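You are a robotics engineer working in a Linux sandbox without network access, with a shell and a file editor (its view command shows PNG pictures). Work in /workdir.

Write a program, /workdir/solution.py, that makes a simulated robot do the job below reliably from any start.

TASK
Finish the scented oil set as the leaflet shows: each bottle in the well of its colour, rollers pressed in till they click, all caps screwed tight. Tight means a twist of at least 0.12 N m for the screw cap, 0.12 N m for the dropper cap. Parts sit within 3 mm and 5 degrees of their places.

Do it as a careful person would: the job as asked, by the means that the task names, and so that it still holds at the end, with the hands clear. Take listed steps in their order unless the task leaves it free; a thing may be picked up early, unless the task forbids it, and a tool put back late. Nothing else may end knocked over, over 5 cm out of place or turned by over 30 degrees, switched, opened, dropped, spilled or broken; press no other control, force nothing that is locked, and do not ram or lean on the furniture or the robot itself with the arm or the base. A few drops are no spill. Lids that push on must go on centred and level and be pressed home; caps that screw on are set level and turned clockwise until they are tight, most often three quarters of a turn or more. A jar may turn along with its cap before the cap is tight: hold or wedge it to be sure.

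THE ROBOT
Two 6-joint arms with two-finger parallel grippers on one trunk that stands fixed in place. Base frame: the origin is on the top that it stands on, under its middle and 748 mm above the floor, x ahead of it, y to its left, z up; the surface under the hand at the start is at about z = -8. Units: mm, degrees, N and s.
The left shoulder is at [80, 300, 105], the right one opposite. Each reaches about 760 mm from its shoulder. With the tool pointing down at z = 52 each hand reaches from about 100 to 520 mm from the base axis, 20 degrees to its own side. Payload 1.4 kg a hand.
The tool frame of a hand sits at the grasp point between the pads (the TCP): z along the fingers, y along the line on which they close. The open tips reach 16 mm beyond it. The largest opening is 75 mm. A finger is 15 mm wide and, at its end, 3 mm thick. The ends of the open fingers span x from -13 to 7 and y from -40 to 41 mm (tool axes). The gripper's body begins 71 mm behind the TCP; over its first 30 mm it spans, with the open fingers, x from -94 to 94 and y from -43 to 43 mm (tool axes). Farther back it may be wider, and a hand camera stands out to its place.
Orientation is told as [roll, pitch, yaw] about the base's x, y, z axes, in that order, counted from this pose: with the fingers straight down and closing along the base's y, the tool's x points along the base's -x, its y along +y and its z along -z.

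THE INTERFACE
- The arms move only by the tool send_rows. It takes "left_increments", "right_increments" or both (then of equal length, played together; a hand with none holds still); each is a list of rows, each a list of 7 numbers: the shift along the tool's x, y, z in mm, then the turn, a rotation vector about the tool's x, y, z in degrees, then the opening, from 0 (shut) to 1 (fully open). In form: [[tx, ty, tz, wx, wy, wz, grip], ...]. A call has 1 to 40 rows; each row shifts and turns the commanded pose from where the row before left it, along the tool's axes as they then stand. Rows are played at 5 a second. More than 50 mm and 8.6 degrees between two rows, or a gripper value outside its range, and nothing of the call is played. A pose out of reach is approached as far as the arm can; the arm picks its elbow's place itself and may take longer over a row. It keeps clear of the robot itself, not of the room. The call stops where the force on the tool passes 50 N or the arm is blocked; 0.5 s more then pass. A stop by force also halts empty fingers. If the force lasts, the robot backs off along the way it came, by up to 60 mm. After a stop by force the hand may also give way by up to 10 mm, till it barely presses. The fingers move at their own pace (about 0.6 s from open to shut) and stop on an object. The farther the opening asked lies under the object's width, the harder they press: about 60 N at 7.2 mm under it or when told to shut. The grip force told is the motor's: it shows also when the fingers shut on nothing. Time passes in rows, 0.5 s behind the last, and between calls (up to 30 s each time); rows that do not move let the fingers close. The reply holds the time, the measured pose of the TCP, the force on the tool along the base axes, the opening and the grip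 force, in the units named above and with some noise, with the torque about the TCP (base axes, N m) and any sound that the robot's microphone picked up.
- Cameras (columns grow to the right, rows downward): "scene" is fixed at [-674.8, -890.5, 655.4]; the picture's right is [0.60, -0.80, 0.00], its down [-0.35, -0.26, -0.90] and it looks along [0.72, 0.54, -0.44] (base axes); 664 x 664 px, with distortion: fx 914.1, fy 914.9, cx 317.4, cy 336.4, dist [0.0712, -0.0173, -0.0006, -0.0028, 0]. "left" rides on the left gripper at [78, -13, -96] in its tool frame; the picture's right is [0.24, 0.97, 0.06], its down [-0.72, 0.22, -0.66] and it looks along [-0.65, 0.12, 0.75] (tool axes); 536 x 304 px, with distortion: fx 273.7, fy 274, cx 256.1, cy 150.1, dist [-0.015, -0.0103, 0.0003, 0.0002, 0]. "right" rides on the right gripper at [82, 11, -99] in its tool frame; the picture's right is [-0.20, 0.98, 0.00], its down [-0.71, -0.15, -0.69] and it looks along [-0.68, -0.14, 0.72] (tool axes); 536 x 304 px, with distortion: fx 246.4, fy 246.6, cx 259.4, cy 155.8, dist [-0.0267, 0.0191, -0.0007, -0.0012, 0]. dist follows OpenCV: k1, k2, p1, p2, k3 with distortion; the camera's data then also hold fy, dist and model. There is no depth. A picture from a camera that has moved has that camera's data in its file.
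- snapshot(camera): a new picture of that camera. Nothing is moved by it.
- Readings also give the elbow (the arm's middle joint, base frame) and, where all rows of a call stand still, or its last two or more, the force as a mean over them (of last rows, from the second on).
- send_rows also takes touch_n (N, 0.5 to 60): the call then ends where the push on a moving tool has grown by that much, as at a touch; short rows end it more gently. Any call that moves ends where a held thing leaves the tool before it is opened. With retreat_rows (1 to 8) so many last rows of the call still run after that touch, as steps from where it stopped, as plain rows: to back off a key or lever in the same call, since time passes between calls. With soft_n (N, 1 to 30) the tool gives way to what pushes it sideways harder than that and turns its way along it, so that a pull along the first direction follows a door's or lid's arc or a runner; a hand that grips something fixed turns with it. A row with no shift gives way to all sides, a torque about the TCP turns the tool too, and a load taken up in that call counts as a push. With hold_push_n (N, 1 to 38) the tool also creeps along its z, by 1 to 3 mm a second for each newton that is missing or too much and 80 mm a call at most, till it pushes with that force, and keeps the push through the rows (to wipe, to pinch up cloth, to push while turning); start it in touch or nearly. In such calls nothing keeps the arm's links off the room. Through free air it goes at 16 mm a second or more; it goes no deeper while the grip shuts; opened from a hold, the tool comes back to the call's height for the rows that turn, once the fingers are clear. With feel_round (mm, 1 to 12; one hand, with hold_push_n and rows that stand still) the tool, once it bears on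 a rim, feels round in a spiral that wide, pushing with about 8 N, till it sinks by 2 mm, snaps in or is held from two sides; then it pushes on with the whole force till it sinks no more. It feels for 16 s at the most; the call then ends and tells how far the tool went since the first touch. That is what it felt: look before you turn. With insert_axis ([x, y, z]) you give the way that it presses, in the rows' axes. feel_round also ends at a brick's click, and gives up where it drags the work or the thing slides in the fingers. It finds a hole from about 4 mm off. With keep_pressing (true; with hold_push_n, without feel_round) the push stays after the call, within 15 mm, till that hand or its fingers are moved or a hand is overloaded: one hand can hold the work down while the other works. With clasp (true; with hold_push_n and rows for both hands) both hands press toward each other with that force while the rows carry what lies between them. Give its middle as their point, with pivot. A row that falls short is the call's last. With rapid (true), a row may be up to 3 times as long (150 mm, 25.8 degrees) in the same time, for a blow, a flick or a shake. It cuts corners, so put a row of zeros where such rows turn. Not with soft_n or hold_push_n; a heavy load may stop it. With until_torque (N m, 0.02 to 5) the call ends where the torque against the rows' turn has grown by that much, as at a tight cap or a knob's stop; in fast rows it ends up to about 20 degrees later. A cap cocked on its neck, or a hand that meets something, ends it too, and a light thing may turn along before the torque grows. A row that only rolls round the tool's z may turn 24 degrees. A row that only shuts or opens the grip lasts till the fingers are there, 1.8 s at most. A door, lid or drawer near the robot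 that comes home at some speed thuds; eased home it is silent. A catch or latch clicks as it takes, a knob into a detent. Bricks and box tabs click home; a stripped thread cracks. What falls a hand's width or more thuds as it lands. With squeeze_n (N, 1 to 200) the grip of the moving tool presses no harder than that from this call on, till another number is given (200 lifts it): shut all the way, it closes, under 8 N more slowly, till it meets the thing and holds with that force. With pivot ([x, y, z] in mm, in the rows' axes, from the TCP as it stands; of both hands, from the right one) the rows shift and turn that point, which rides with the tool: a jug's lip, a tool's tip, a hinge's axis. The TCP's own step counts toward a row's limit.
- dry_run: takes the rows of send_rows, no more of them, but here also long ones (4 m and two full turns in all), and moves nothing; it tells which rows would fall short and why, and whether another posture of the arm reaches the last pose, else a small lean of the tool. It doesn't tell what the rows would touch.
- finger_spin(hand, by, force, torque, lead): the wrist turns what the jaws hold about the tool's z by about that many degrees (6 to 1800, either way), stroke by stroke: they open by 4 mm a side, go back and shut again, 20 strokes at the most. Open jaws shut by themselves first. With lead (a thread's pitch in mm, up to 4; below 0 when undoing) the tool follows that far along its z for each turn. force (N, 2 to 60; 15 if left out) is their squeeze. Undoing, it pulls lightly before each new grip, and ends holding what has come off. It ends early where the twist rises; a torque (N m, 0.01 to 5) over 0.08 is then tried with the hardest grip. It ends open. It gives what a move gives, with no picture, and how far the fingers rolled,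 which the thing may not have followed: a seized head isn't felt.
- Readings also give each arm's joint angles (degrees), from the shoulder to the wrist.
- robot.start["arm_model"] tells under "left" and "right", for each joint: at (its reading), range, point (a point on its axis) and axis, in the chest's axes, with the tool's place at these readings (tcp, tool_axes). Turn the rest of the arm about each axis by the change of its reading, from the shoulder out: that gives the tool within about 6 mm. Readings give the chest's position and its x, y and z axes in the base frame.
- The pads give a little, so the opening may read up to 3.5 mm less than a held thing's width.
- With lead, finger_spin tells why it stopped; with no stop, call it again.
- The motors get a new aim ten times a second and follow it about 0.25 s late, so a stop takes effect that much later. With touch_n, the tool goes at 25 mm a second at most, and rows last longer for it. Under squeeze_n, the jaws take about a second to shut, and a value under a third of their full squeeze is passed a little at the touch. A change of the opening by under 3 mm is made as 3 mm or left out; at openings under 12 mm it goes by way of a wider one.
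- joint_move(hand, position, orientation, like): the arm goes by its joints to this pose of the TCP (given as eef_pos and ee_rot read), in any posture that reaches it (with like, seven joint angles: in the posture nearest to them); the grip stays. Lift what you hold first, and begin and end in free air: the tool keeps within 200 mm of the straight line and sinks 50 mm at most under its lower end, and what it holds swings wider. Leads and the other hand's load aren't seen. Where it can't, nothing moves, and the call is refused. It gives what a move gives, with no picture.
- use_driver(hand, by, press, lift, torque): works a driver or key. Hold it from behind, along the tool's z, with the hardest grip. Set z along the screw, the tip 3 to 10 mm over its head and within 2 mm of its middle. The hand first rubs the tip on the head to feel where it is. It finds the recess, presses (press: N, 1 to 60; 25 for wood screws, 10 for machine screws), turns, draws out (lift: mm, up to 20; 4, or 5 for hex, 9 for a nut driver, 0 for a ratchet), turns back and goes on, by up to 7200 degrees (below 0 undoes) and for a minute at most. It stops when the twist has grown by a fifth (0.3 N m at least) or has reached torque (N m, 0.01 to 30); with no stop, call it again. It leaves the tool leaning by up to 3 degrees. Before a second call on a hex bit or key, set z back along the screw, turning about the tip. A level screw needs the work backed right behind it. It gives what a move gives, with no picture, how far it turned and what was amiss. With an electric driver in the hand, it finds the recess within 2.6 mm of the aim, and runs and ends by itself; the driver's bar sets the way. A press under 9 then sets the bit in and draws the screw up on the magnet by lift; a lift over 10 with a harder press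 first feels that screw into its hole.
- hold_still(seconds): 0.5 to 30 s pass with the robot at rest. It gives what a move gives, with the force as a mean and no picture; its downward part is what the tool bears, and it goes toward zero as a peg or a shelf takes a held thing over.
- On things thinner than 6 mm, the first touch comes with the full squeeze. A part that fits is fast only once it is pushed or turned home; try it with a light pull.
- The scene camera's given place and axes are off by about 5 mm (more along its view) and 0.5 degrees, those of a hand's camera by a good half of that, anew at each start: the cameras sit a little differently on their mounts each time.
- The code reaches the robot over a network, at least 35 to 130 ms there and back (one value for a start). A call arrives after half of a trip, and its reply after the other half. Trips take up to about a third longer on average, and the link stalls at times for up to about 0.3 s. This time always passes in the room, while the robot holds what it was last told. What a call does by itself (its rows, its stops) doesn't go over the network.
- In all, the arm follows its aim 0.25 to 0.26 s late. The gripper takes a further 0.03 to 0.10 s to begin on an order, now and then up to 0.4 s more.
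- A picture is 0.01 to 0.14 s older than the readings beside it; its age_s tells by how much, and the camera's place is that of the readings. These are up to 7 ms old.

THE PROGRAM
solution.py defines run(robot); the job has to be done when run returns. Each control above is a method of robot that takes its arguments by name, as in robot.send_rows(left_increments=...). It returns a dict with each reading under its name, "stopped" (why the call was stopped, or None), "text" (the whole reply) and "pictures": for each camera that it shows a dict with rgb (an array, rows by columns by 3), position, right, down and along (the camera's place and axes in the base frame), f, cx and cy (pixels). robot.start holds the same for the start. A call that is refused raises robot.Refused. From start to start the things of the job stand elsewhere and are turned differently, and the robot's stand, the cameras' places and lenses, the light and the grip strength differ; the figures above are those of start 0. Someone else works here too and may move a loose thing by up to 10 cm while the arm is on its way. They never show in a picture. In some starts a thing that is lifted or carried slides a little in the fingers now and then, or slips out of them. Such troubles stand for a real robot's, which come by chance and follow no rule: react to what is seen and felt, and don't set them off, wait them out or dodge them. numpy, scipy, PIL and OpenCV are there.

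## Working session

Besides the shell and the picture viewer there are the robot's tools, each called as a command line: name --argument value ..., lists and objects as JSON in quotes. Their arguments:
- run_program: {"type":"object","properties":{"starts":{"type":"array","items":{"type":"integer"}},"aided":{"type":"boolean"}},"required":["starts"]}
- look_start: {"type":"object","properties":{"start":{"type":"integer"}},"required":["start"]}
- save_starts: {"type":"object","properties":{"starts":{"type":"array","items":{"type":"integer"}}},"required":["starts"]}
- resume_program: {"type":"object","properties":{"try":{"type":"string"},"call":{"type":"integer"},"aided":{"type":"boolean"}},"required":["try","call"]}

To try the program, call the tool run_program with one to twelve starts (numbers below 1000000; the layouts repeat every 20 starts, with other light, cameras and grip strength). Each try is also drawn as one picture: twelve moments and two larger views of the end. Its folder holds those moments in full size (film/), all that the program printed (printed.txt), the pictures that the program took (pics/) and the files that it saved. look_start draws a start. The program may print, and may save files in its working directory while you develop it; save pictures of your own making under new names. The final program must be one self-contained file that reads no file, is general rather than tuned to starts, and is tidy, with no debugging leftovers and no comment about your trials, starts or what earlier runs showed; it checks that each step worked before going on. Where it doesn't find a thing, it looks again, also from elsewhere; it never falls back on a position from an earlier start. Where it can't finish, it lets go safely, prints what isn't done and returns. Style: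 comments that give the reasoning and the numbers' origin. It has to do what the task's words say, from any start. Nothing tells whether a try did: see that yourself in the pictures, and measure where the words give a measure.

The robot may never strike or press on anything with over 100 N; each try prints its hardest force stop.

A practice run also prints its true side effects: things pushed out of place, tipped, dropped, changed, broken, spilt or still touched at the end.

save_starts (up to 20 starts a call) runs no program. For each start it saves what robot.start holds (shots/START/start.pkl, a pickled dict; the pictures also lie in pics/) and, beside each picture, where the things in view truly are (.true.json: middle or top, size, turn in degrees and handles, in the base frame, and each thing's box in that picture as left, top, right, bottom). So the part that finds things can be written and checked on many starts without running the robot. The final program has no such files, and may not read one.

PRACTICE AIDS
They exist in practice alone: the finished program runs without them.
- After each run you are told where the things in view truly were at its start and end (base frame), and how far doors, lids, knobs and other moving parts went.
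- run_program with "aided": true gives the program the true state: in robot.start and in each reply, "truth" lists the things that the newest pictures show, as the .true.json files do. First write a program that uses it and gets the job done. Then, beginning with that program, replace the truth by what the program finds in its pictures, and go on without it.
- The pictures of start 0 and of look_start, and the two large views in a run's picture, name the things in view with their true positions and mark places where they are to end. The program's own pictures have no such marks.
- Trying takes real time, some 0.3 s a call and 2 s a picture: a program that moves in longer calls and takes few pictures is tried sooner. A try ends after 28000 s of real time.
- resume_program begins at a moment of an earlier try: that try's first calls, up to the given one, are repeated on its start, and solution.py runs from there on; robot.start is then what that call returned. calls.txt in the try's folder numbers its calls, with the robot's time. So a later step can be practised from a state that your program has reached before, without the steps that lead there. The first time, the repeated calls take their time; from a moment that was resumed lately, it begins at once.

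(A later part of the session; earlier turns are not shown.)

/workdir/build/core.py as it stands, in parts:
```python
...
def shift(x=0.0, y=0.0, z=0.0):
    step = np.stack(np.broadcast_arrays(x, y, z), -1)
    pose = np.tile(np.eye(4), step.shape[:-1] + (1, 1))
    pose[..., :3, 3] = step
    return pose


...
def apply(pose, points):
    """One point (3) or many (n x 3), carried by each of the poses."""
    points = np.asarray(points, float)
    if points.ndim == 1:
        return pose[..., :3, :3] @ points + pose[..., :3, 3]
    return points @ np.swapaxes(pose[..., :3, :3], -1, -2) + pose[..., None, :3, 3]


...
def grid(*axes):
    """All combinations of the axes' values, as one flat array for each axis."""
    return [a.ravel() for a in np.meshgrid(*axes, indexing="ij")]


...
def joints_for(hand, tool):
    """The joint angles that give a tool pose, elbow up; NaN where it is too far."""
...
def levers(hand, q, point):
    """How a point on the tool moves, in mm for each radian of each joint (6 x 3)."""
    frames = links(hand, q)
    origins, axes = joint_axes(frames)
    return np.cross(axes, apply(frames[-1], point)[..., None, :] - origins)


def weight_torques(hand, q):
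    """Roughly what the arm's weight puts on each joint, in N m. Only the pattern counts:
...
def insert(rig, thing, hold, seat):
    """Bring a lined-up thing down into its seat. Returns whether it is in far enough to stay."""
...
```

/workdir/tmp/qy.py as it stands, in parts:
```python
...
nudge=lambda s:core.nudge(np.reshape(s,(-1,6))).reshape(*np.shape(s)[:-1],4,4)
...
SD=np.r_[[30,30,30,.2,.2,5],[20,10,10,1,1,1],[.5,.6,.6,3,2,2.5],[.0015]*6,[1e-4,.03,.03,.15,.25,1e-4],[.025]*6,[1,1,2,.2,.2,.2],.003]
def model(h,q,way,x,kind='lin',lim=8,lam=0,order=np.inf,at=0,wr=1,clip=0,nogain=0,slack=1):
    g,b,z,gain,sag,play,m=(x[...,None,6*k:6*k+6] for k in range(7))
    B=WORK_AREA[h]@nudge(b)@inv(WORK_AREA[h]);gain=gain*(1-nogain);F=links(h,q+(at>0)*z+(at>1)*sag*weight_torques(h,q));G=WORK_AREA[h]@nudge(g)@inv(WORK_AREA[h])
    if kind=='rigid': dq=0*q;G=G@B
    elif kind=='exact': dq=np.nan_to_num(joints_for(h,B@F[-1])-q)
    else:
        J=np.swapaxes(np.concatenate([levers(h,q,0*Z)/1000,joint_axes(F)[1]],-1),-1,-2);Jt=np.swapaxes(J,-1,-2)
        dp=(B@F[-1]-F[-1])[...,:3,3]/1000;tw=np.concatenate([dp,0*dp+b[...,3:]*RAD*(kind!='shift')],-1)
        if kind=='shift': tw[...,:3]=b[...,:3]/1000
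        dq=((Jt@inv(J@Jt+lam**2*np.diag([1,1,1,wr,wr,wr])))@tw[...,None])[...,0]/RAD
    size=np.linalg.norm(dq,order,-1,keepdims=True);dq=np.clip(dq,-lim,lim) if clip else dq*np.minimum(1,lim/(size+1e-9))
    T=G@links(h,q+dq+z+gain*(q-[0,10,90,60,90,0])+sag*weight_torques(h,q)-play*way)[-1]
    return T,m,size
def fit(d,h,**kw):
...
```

```bash
cd /workdir && sed -i 's/F=links(h,q+(at>0)\*z+(at>1)\*sag\*weight_torques(h,q));/qq=q+(at>0)*z+(at>1)*sag*weight_torques(h,q);F=links(h,qq);/;s/levers(h,q,0\*Z)/levers(h,qq,0*Z)/' tmp/qy.py
(python3 tmp/qy.py "[dict(lim=l) for l in (7,7.5,8.6,9.2)]+[dict(lam=l) for l in (.003,.01,.02)]" > tmp/o1.txt 2>&1 & python3 tmp/qy.py "[dict(clip=1),dict(at=1),dict(at=2),dict(at=1,lim=8.6),dict(nogain=1),dict(nogain=1,at=1)]" > tmp/o2.txt 2>&1; wait); cat tmp/o1.txt tmp/o2.txt | grep = | cut -c1-100 | head -14
```

```text
 163  282   99   58   99  214  265   43  176 = 1404 {'lim': 7}
 160  275   88   58   99  212  262   43  176 = 1378 {'lim': 7.5}
 161  272   88   61  100  210  260   43  176 = 1375 {'lim': 8.6}
 163  279   88   64  100  209  260   43  176 = 1387 {'lim': 9.2}
 159  271   38   59  100  211  261   43  176 = 1322 {'lam': 0.003}
 158  275   38   57   99  210  261   42  177 = 1321 {'lam': 0.01}
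 162  301   39   69   99  210  268   46  178 = 1377 {'lam': 0.02}
 340  528   98  218  100  260  325   43  176 = 2093 {'clip': 1}
 235  684   99   69  120  310  377   42  186 = 2125 {'at': 1}
 232  518   43   70  134  313  397   46  187 = 1944 {'at': 2}
 248  683   98   71  120  310  378   42  186 = 2140 {'at': 1, 'lim': 8.6}
 162  282   90   60  101  213  263   43  180 = 1399 {'nogain': 1}
 238  691  100   70  121  312  387   42  190 = 2156 {'nogain': 1, 'at': 1}
```

```bash
cd /workdir && cat > tmp/qz.py <<'E'
import sys;sys.path.insert(0,'tmp')
from qy import *
import qy
A=[(d,h) for d in('037_start52','036_start32','037_start46','036_start22','037_start47','037_start40','036_start37') for h in SIDE]
SD[3:5]=.02;SD[12]=1e-3
for d,h in A:
    c,n,x,cs,size,o=fit(d,h,lam=.007,nogain=1)
    off=np.stack(grid([-45,45],[-55,55],[-35,35]),1);q=joints_for(h,WORK_AREA[h]@shift(*off.T)@DOWN)
    mv=np.einsum('pj,pjk->pk',x[12:18]+x[24:30]*weight_torques(h,q),levers(h,q,0*Z)*RAD).ravel()@np.linalg.pinv((apply(nudge(np.eye(6)),off)-off).reshape(6,-1))
    print(d[-2:],h[0],int(c),6*n,'max',int(cs.max()),'clipped',int((size>8).sum()),'b',x[6:12]+mv,'z',x[13:18].round(1),'sag',x[25:29],'play',x[30:36])
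for s in (.7,.5,.3):
    r=[fit(*a,lam=.007,nogain=1,slack=s) for a in A];print(s,sum(x[0] for x in r)/sum(6*x[1] for x in r))
E
python3 tmp/qz.py | sed 's/  */ /g;s/\b0\././g;s/\[ /[/g'; grep -n "world.joints\|\.frames(\|\.base(\|joint_errors" src/*.py | cut -c1-150; sed -n 1,110p src/f_rig.py
```

```text
52 l 163 216 max 121 clipped 6 b [.27 -11.61 -2.34 .09 .41 -2.1 ] z [-.5 -.4 -5.2 1.5 2.3] sag [.07 .06 .46 .76] play [.15 -.01 .02 .04 .05 .03]
52 r 39 90 max 8 clipped 1 b [-1.08 4.37 .07 .37 .16 .82] z [.2 .4 4.7 1.5 .4] sag [.05 .04 .4 .63] play [.12 .04 .01 .02 .03 .06]
32 l 284 426 max 31 clipped 7 b [-.08 -10.4 -2.35 .1 .49 -1.77] z [-.6 -.4 -5.1 1.6 2.4] sag [.09 .06 .43 .72] play [.13 .01 .02 .03 .03 .05]
32 r 59 126 max 9 clipped 5 b [-2.2 4.47 2.73 .25 . .68] z [. .5 4.8 1.4 .5] sag [.05 .04 .31 .55] play [.1 .03 .02 .02 .03 .05]
46 l 102 210 max 39 clipped 1 b [.35 -5.2 -3.83 .22 .15 -.67] z [.2 .1 -5. 2. -1.4] sag [.04 .04 .29 .72] play [.13 .02 .02 .02 .05 .05]
46 r 298 450 max 140 clipped 0 b [1.95 -4.81 3.37 -.02 .26 -1.31] z [. -.3 -.6 1.1 -1.9] sag [.05 .04 .5 .76] play [.13 .01 .01 .02 .03 .05]
22 l 214 438 max 12 clipped 1 b [-1.58 .96 .51 -.01 .17 .38] z [.9 -.1 4.5 1.6 1.4] sag [.05 .03 .47 .71] play [.13 .03 . .04 .02 .03]
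22 r 28 120 max 3 clipped 0 b [12.97 1.39 -2.95 -.03 .12 .37] z [.1 -.3 -1.4 -1. -1.7] sag [.04 .04 .3 .62] play [.14 .03 .02 .03 .03 .05]
47 l 267 462 max 18 clipped 2 b [-1.44 -1.63 -8.26 .05 .49 -1.01] z [.2 -.1 3.6 2.5 -6.2] sag [.05 .04 .52 .73] play [.14 .03 -. .04 .03 .05]
47 r 59 144 max 25 clipped 0 b [1.5 -3.46 -5.63 -.34 .28 -.26] z [.3 .2 -3. 1.4 2. ] sag [.04 .04 .32 .67] play [.15 .02 .02 .02 .03 .05]
40 l 43 150 max 3 clipped 0 b [.66 -.24 -4.62 -.16 .22 .16] z [-. .9 2.5 -.7 -4.7] sag [.05 .03 .41 .74] play [.15 .02 .01 .03 .05 .04]
40 r 240 342 max 282 clipped 1 b [4.98 -1.53 2.35 -.04 .1 .68] z [-.1 -.7 2.2 -1.4 -1.1] sag [.04 .03 .39 .54] play [.14 .04 .01 .03 .06 .04]
37 l 146 318 max 11 clipped 0 b [3.51 3.42 6.42 .16 .58 .71] z [.3 -.3 .2 -2. 4.4] sag [.05 .02 .48 .72] play [.14 .03 .02 .03 .02 .04]
37 r 180 288 max 38 clipped 0 b [-2.15 -3.14 3.58 -.14 .43 -.62] z [.3 -.2 3.5 1.3 -2.4] sag [.05 .03 .44 .55] play [.15 .03 .01 .03 .03 .04]
.7 .7583719198267689
.5 1.0030727889807283
.3 1.4740059100320118
src/d_world.py:236:    def joint_errors(self, hand, q, way, x):
src/d_world.py:246:        errors = self.joint_errors(hand, q, 0, np.eye(len(self.x))[:, None])
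src/d_world.py:260:        q, base = posture.q if q is None else q, self.base(hand, x)
src/d_world.py:261:        return [base @ frame for frame in links(hand, q + self.joint_errors(hand, q, posture.way, x))]
src/d_world.py:264:        return self.frames(hand, x=x)[-1]
src/d_world.py:268:        true = joints_for(hand, inv(self.base(hand, self.x)) @ tool)
src/d_world.py:270:        return true - self.joint_errors(hand, q, self.postures[hand].way, self.x)
src/f_rig.py:212:        q = self.world.joints(hand, tool)
src/f_rig.py:217:            q = self.world.joints(hand, tool)
src/f_rig.py:272:        q = self.world.joints(hand, cameras @ inv(self.world.mount(hand)))
src/h_plan.py:75:        q = world.joints(hand, tools)
src/h_plan.py:131:                best = np.maximum(best, joint_room(world.joints(hand, poses @ to_tool)))
src/i_skill.py:122:        q = world.joints(hand, shift(z=[5, RISE]) @ world.pose(well.host) @ mouth @ inv(grip.held))
src/i_skill.py:183:    q = world.joints(hand, tools)
src/j_fasten.py:27:        upright, q = world.joints(hand, tools), rig.leaned(hand, tools)
# ----------------------------------------------------------------------------------------
# Moving the arms among the things. For this an arm is a cloud of balls (x, y, z, radius).
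# ----------------------------------------------------------------------------------------
def row_of_balls(a, b, radius, pitch):
    count = int(norm(np.subtract(b, a)) / pitch) + 2
    return np.linspace([*a, radius], [*b, radius], count)


# A finger with its pad at y = 0, in rows: z, half its thickness, and where its slanted edge is.
FINGER_BALLS = np.vstack([row_of_balls((7.3 - half, half, z), (edge + half, half, z), half, 3 + 1.5 * half)
                          for z, half, edge in ((14, 1.5, -3.5), (9.5, 1.8, -7.5), (4, 2.2, -12.5),
                                                (-3, 2.7, -19), (-11, 3.3, -26), (-20, 5, -35),
                                                (-30, 7, -46), (-41, 10, -62), (-55, 12, -95))])
PALM_BALLS = np.vstack([np.stack(grid([-80, -60, -40, -20, 2], [-42, -21, 0, 21, 42], [-72], [17]), 1),
                        row_of_balls((-44, 0, -105), (-44, 0, -185), 39, 30), [(-76, 0, -98, 25)]])
LINK_BALLS = [np.array([(10, 0, 0, 65)]), row_of_balls((0, 0, 50), (0, 0, UPPER_ARM), 52, 45),
              row_of_balls((20, 0, 55), (*FOREARM[:1], 0, FOREARM[1]), 46, 45),
              np.array([(0, 0, 0, 54), (45, 0, -25, 44), (55, 0, -WRIST_DROP, 49)])]
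JOINT_SETS = np.array(list(itertools.product((0, 1), repeat=6)))
SCATTER = 0.1  # degrees by which a joint that moves misses its mark
SOFT = {"soft_n": 30}  # near things the tool gives way; it also keeps to its rows better so
ROOM = 18  # mm to keep from things on the way, as the arm cuts corners


def mirrored(hand, q):
    """A posture of the right arm, for either arm."""
    return np.array(q, float) if hand == "right" else np.multiply(q, [-1, 1, 1, 1, -1, -1]) + [0, 0, 0, 0, 180.0, 0]


def carried(pose, balls):
    centres = apply(pose, balls[:, :3])
    return np.concatenate([centres, np.broadcast_to(balls[:, 3:], centres.shape[:-1] + (1,))], -1)


def thinned(balls):
    """All the big balls and a third of the others."""
    radii = balls.reshape(-1, *balls.shape[-2:])[0, :, 3]
    return balls[..., (radii > 20) | (np.arange(len(radii)) % 3 == 0), :]


def gap_to_bodies(balls, bodies, most=40.0):
    """For each cloud of balls, its least distance from the bodies, up to a limit."""
    gaps = np.full(balls.shape[:-1], float(most))
    centres, radii = balls[..., :3], balls[..., 3]
    low, high = (centres - radii[..., None]).min((0, 1)), (centres + radii[..., None]).max((0, 1))
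    for shape, pose in bodies:
        corners = apply(pose, shape.bounds.corners)
        if np.any(corners.min(0) > high + most) or np.any(corners.max(0) < low - most):
            continue
        outside = np.maximum(corners.min(0) - centres, centres - corners.max(0)).max(-1)
        near = outside - radii < gaps
        own = apply(inv(pose), centres[near])
        gap = np.min([solid.gap(own) for solid in shape.solids], 0) * norm(pose[:3, 0])
        gaps[near] = np.minimum(gaps[near], gap - radii[near])
    return gaps.min(-1)


def room_at(points, bodies, most=40.0):
    balls = np.insert(points, 3, 0, axis=-1).reshape(-1, 1, 4)
    return gap_to_bodies(balls, bodies, most).reshape(points.shape[:-1])


def gap_between(balls, others):
    a, b = balls[..., :3], np.swapaxes(others[..., :3], -1, -2)
    apart = np.sqrt(np.sum(a * a, -1, keepdims=True) + np.sum(b * b, -2, keepdims=True) - 2 * a @ b)
    return (apart - balls[..., None, 3] - others[..., None, :, 3]).min((-1, -2))


class Rig:
    """Both arms with their cameras, and what is known of the room."""

    def __init__(self, robot):
        self.robot, self.world = robot, World(robot.start)
        self.arms = {hand: Arm(robot, hand, self.world.set_posture) for hand in SIDE}
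        self.random = np.random.default_rng(0)
        self.setbacks = 0  # with the present part
        self.vain = collections.defaultdict(list)  # where each kind of thing was looked for in vain
        self.trails = {hand: [] for hand in SIDE}  # the postures by which each arm came

    def look(self, hand):
        view = View(hand, self.robot.snapshot(camera=hand)["pictures"][hand], dict(self.world.postures))
        self.world.enter(view)
        return view

    def catch_up(self):
        """Return to the present after going over older pictures."""
        for arm in self.arms.values():
            arm.report()

    def whim(self, count=None):
        """Something to add to merits, so that what has failed isn't tried in just the same way."""
        return 0.6 * min(self.setbacks, 5) * (self.random.random(count) - 0.5)

    def heard(self, sound):
        return any(sound in arm.sounds for arm in self.arms.values())

    def forget_sounds(self):
        for arm in self.arms.values():
            arm.sounds = ""

    def load(self, hand):
        return next((thing for thing in self.world.known() if thing.carrier == hand), None)

    def hand_balls(self, hand, width):
        """The gripper and its camera, in the tool's axes."""
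        camera = apply(self.world.mount(hand), -13 * Z)
        finger = FINGER_BALLS + [0, width / 2, 0, 0]
        return np.vstack([finger, finger * [1, -1, 1, 1], PALM_BALLS, [(*camera, 28)],
                          row_of_balls((0, 0, -125), camera, 13, 25)])
```

```bash
cd /workdir && ls src dev tmp | head -100 && wc -l src/*.py && cat src/a_head.py src/b_arm.py
```

```text
dev:
__pycache__
cl
dv.py
ed.py
ex.py
final
go.py
ident.py
ins
kin.py
lg
lg2
mont.py
plansim.py
rec.py
rollset.py
sb
sfm.py
sm
tr
use

src:
a_head.py
b_arm.py
c_shapes.py
d_world.py
e_find.py
f_rig.py
g_survey.py
h_plan.py
i_skill.py
j_fasten.py
k_job.py

tmp:
a.png
a.py
am.py
arms.pkl
b.png
b.py
c1.npy
c1.py
c2.py
c3.py
cal_build_036_start22.pkl
cal_build_036_start32.pkl
cal_build_037_start40.pkl
cal_build_037_start46.pkl
cal_build_037_start47.pkl
cal_build_037_start52.pkl
cal_build_037_start58.pkl
cal_old_036_start22.pkl
cal_old_036_start32.pkl
cal_old_037_start40.pkl
cal_old_037_start46.pkl
cal_old_037_start47.pkl
cal_old_037_start52.pkl
cal_old_037_start58.pkl
cams_036_start22.pkl
cams_036_start32.pkl
cams_036_start37.pkl
cams_037_start40.pkl
cams_037_start46.pkl
cams_037_start47.pkl
cams_037_start52.pkl
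conf.pkl
conf2.pkl
core_old.py
dims.pkl
e.py
e1.py
e2.py
e3.py
e4.py
e5.py
e6.py
ev.py
ev2.py
ev3.py
fd.py
fd2.py
ff.py
final.py
fing.py
g1.py
g2.py
g3.py
g4.py
g5.py
g6.py
g7.py
g8.py
g9.py
h1.py
h2.py
h3.py
kp.py
   113 src/a_head.py
   212 src/b_arm.py
   250 src/c_shapes.py
   473 src/d_world.py
   336 src/e_find.py
   287 src/f_rig.py
   271 src/g_survey.py
   216 src/h_plan.py
   346 src/i_skill.py
   113 src/j_fasten.py
   251 src/k_job.py
  2868 total
"""Finish the scented oil set: bottles into their wells, rollers in, caps and dropper on.

The parts fit with less than a millimetre of play, while the hands are some millimetres and
degrees off their readings. So the hand cameras guide all that is done:

1. Both arms look round and learn their own errors from pictures of the rack.
2. Each loose part is found by its colour and outline, and confirmed from close by.
3. A grip is chosen that serves both where a part lies and where it goes. If there is none,
   the part is put down on open table and gripped anew.
4. The other hand's camera checks how the part sits in the fingers, and lines it up.
5. Rollers are pressed till they are heard to snap, caps are turned till the torque is twice
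   what is asked, and each part's height is measured before the next one is taken.

Whatever fails raises a Setback: the hands draw back, and what has gone astray is sought again.

Choices are ranked by merits. Their weights only say what is worth how much: with "/ 40" on a
distance and "/ 15" on an angle, 40 mm weigh as much as 15 degrees.
"""
import collections
import contextlib
import functools
import itertools

import cv2
import numpy as np
from scipy import ndimage
from scipy.sparse.csgraph import dijkstra
from scipy.spatial import ConvexHull, KDTree
from scipy.spatial.transform import Rotation

# ----------------------------------------------------------------------------------------
# Geometry. Units are mm, degrees and N. Poses are 4 x 4 matrices, single or stacked.
# ----------------------------------------------------------------------------------------
X, Y, Z = np.eye(3)
RAD = np.pi / 180
inv = np.linalg.inv


def norm(v):
    return np.sqrt(np.einsum("...i,...i", v, v))


def unit(v):
    return v / np.maximum(norm(v), 1e-9)[..., None]


def shift(x=0.0, y=0.0, z=0.0):
    step = np.stack(np.broadcast_arrays(x, y, z), -1)
    pose = np.tile(np.eye(4), step.shape[:-1] + (1, 1))
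    pose[..., :3, 3] = step
    return pose


def turn(axis, angle):
    """A turn about the axis "x", "y" or "z"."""
    i, j = {"x": (1, 2), "y": (2, 0), "z": (0, 1)}[axis]
    angle = np.asarray(angle, float) * RAD
    pose = np.tile(np.eye(4), angle.shape + (1, 1))
    pose[..., i, i] = pose[..., j, j] = np.cos(angle)
    pose[..., j, i] = np.sin(angle)
    pose[..., i, j] = -np.sin(angle)
    return pose


QUARTERS = turn("z", [0, 90, 180, 270])


def nudge(six):
    """The pose given by a shift and a rotation vector."""
    six = np.asarray(six, float)
    pose = shift(six[..., 0], six[..., 1], six[..., 2])
    pose[..., :3, :3] = Rotation.from_rotvec(six[..., 3:] * RAD).as_matrix()
    return pose


def as_six(pose):
    rotation = Rotation.from_matrix(pose[..., :3, :3]).as_rotvec() / RAD
    return np.concatenate([pose[..., :3, 3], rotation], -1)


def apply(pose, points):
    """One point (3) or many (n x 3), carried by each of the poses."""
    points = np.asarray(points, float)
    if points.ndim == 1:
        return pose[..., :3, :3] @ points + pose[..., :3, 3]
    return points @ np.swapaxes(pose[..., :3, :3], -1, -2) + pose[..., None, :3, 3]


def heading(v):
    return np.arctan2(v[..., 1], v[..., 0]) / RAD


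def angle_between(a, b):
    return np.arccos(np.clip(np.sum(unit(a) * unit(b), -1), -1, 1)) / RAD


def grid(*axes):
    """All combinations of the axes' values, as one flat array for each axis."""
    return [a.ravel() for a in np.meshgrid(*axes, indexing="ij")]


class Setback(Exception):
    """A step didn't work out. It can be tried again after a new look."""


class NoWay(Setback):
    """An arm can't get somewhere."""


def log(*a): pass  # DEV
def checkpoint(*a): pass  # DEV


# ----------------------------------------------------------------------------------------
# The arms. Link lengths are those of robot.start["arm_model"]; both arms are described
# with the right arm's signs for the six joints that move.
# ----------------------------------------------------------------------------------------
SIDE = {"left": 1, "right": -1}
OTHER = {"left": "right", "right": "left"}
UPPER_ARM, FOREARM, WRIST_DROP, WRIST_TO_TCP = 264.0, (245.0, 60.0), 74.0, (-44.0, 0.0, -166.3)
JOINT_LOW = np.array([-145, -60, 20, -86.8, 8, -116.5])  # less the folded and stretched ends
JOINT_HIGH = np.array([145, 115, 165, 86.8, 172, 116.5])
DOWN = turn("y", 180)  # the tool's axes at roll = pitch = yaw = 0
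STIFFNESS = np.array([80, 80, 80, 10, 10, 10]) * RAD  # N m a degree, measured by pressing
FRICTION = np.array([0.17, 0.52, 0.47, 0.34, 0.32, 0.34])  # degrees that a joint trails its aim
FREE_FORCE = 10  # N: the most that friction alone makes of the force reading


def shoulder(hand):
    return np.array([60.0, 300.0 * SIDE[hand], 105.0])


def links(hand, q):
    """The frames of turret, upper arm, forearm, wrist, hand and tool."""
    q = np.moveaxis(np.asarray(q, float), -1, 0)
    steps = [shift(*shoulder(hand)) @ turn("z", q[0]),
             shift(20) @ turn("y", q[1]),
             shift(z=UPPER_ARM) @ turn("y", q[2] - 90),
             shift(FOREARM[0], 0, FOREARM[1]) @ turn("y", q[3] - 90),
             shift(z=-WRIST_DROP) @ turn("x", 90 - q[4]),
             turn("z", -q[5]) @ shift(*WRIST_TO_TCP) @ DOWN]
    return list(itertools.accumulate(steps, np.matmul))


def joints_for(hand, tool):
    """The joint angles that give a tool pose, elbow up; NaN where it is too far."""
    axes = tool[..., :3, :3] @ DOWN[:3, :3]
    wrist = tool[..., :3, 3] - axes @ WRIST_TO_TCP - shoulder(hand)
    swing = heading(wrist)
    axes = turn("z", -swing)[..., :3, :3] @ axes
    pitch = np.arctan2(axes[..., 0, 2], axes[..., 2, 2])
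    lean = np.arcsin(np.clip(axes[..., 1, 2], -1, 1))
    roll = np.arctan2(-axes[..., 1, 0], axes[..., 1, 1])
    out = norm(wrist[..., :2]) - 20 + WRIST_DROP * np.sin(pitch)
    up = wrist[..., 2] + WRIST_DROP * np.cos(pitch)
    forearm = np.hypot(*FOREARM)
    cosine = (out ** 2 + up ** 2 - UPPER_ARM ** 2 - forearm ** 2) / (2 * UPPER_ARM * forearm)
    bend = np.arccos(np.where(np.abs(cosine) < 1, cosine, np.nan))
    lift = np.arctan2(out, up) - np.arctan2(forearm * np.sin(bend), UPPER_ARM + forearm * cosine)
    elbow = bend + np.arctan2(FOREARM[1], FOREARM[0])
    angles = [swing * RAD, lift, elbow, pitch - lift - elbow + np.pi, lean + np.pi / 2, roll]
    return np.stack(angles, -1) / RAD


def joint_room(q):
    """Degrees left to the nearest joint limit."""
    return np.nan_to_num(np.minimum(q - JOINT_LOW, JOINT_HIGH - q).min(-1), nan=-99.0)


def joint_axes(frames):
    """A point on each joint's axis, and the axis."""
    along = (Z, Y, Y, Y, -X, Z)
    axes = np.stack([f[..., :3, :3] @ a for f, a in zip(frames, along)], -2)
    return np.stack([f[..., :3, 3] for f in frames[:5] + frames[4:5]], -2), axes


def levers(hand, q, point):
    """How a point on the tool moves, in mm for each radian of each joint (6 x 3)."""
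    frames = links(hand, q)
    origins, axes = joint_axes(frames)
    return np.cross(axes, apply(frames[-1], point)[..., None, :] - origins)


def weight_torques(hand, q):
    """Roughly what the arm's weight puts on each joint, in N m. Only the pattern counts:
    how far a joint yields to it is estimated from the pictures."""
    frames = links(hand, q)
    origins, axes = joint_axes(frames)
    torques = np.zeros(np.shape(q))
    masses = [(1.47, (0, 0, 132)), (0.98, (122, 0, 54)), (0.47, (55, 0, -60)),
              (0.4, (0, 0, -37)), (0.7, (-44, 0, -86))]
    for link, (kg, centre) in enumerate(masses, 1):
        arm = (apply(frames[link], centre)[..., None, :] - origins) / 1000
        torques[..., :link + 1] += np.sum(axes * np.cross(arm, -9.81 * kg * Z), -1)[..., :link + 1]
    return torques


def read_tool(reply, hand):
    tool = shift(*reply[f"{hand}_eef_pos"])
    tool[:3, :3] = Rotation.from_euler("xyz", reply[f"{hand}_ee_rot"], degrees=True).as_matrix()
    return tool @ DOWN


Posture = collections.namedtuple("Posture", "q way width")


class Slipped(Setback):
    """What a hand held has left it."""


class Arm:
    """Drives one arm by its joint angles, as the motors read them.

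    Each joint sticks until its aim is some tenths of a degree away, which makes several
    millimetres at the fingers. So the aim is kept ahead of each joint: by its friction in
    the direction in which it is to go, and by a droop. Both are learnt from the readings.
    """

    def __init__(self, robot, hand, listener):
        self.robot, self.hand, self.listener = robot, hand, listener
        self.take_reading(robot.start)
        self.aim, self.aim_known = self.q.copy(), False
        self.opening = self.width
        self.way = np.zeros(6)  # +1 or -1: how each joint moved last
        self.droop = self.free_droop = np.zeros(6)  # as it is now, and as it was last in free air
        self.friction = FRICTION.copy()
        self.lead_cov = np.diag([0.3 ** 2] * 6 + [0.04 ** 2] * 6)
        self.sounds, self.at_work = "", False  # at work: with its fingers round a thing
        self.barred = [np.full(6, 999.0)]  # postures at which the robot has stopped the arm short of its body
        self.report()

    def report(self):
        self.listener(self.hand, Posture(self.q, self.way, self.width))

    def take_reading(self, reply):
        self.reply = reply
        self.q = joints_for(self.hand, read_tool(reply, self.hand))
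        self.width = reply[f"{self.hand}_grip_width"]
        self.force = np.array(reply[f"{self.hand}_force"])
        self.moment = np.array(reply[f"{self.hand}_moment"])

    def note(self, reply):
        before = self.q
        self.take_reading(reply)
        self.way = np.where(np.abs(self.q - before) > 0.12, np.sign(self.q - before), self.way)
        self.report()
        self.sounds += str(reply.get("heard", ""))

    def jump(self, q):
        """Set the aim outright, in free air. Rows only add to it, each call with some error."""
        tool = links(self.hand, q)[-1] @ DOWN
        angles = Rotation.from_matrix(tool[:3, :3]).as_euler("xyz", degrees=True)
        self.note(self.robot.joint_move(
            hand=self.hand, position=tool[:3, 3].tolist(), orientation=angles.tolist(),
            like=self.reply[f"{self.hand}_joint angles"]))
        self.aim, self.aim_known, self.droop = np.array(q, float), True, np.zeros(6)
        self.lead_cov[:6, :6] += 0.3 ** 2 * np.eye(6)

    def lose_aim(self):
        """The robot has moved the aim by itself. The droop makes up for that till the next jump."""
        self.aim, self.aim_known = self.q + self.droop, False
        self.lead_cov[:6, :6] += 0.5 ** 2 * np.eye(6)

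    def send(self, aims, pace=1.0, **options):
        """Play aims for the joints as rows, cut up to stay under 50 mm and 8.6 degrees."""
        path = [self.aim]
        for aim in np.clip(aims, JOINT_LOW - [0, 20, 4, 0, 4, 0], JOINT_HIGH):
            begin = path[-1]
            tools = links(self.hand, np.linspace(begin, aim, 9))[-1]
            steps = as_six(inv(tools[:-1]) @ tools[1:])
            count = int(8 / pace * max(norm(steps[:, :3]).max() / 42, norm(steps[:, 3:]).max() / 7.8)) + 1
            path += list(np.linspace(begin, aim, count + 1)[1:])
        tools = links(self.hand, np.array(path))[-1]
        rows = [[*step, min(self.opening / 75, 1.0)]
                for step in as_six(inv(tools[:-1]) @ tools[1:]).tolist()]
        for first in range(0, len(rows), 40):
            chunk = rows[first:first + 40]
            self.note(self.robot.send_rows(**{f"{self.hand}_increments": chunk}, **options))
            self.aim = path[first + len(chunk)]
            reason = self.reply["stopped"] or next((key for key in self.reply if "out of reach" in key), None)
            if reason:
                log("STOP", [l for l in self.reply["text"].splitlines() if "reach" in l or "stop" in l])  # DEV
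                self.lose_aim()
                self.barred += [self.q] * ("robot's body" in self.reply["text"])
                trouble = Slipped if "left the tool" in reason else Setback if self.reply["stopped"] else NoWay
                raise trouble(f"the {self.hand} arm was stopped: {reason}")

    def lead_for(self, force, point, q=None):
        """The lead that makes a point of the tool press with a force."""
        return levers(self.hand, self.q if q is None else q, point) @ force / 1000 / STIFFNESS

    def follow(self, path, push=0.0, contact=np.zeros(6), **options):
        """Go through a list of joint angles. The aim of a joint that is to stay goes to the
        middle of its dead band. `push` is a further lead, to press on something. `contact` is
        the lag that a touch may cause, which isn't learnt as droop; with None, nothing is."""
        start, last, way, aims = self.q, self.q, np.zeros(6), []
        for q in path:
            going = np.abs(q - last) > 0.015
            way = np.where(going, np.sign(q - last), way)
            last = np.where(going, q, last)
            aims.append(q + self.droop + way * self.friction)
        self.send(np.add(aims, push), **options)
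        gone = self.q - start
        self.lead_cov[:6, :6] += (0.035 ** 2 + 0.2 ** 2 * min(np.abs(gone).max() / 20, 2)) * np.eye(6)
        if norm(self.force) > 1.7 * FREE_FORCE:
            self.droop = self.free_droop
            raise Setback(f"the {self.hand} hand has met something")
        if contact is not None and norm(self.force) < FREE_FORCE:
            way = np.where((way == 0) & (np.abs(gone) > 0.2), np.sign(gone), way)
            self.learn_leads(way, 0.1 ** 2 * np.eye(6) + np.outer(contact, contact) + np.diag(100 * (way == 0)))

    def learn_leads(self, way, noise):
        """A Kalman filter's update, from how far the joints have stayed behind their aims."""
        slopes = np.hstack([np.eye(6), np.diag(way)])
        gain = self.lead_cov @ slopes.T @ inv(slopes @ self.lead_cov @ slopes.T + noise)
        change = gain @ (self.aim - self.q - self.droop - way * self.friction)
        self.droop = np.clip(self.droop + change[:6], -6, 6)
        self.friction = np.clip(self.friction + change[6:], 0.3 * FRICTION, 1.5 * FRICTION)
        self.lead_cov -= gain @ slopes @ self.lead_cov

    def grip(self, opening, **options):
        self.opening = float(opening)
        self.send([self.aim], **options)
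```

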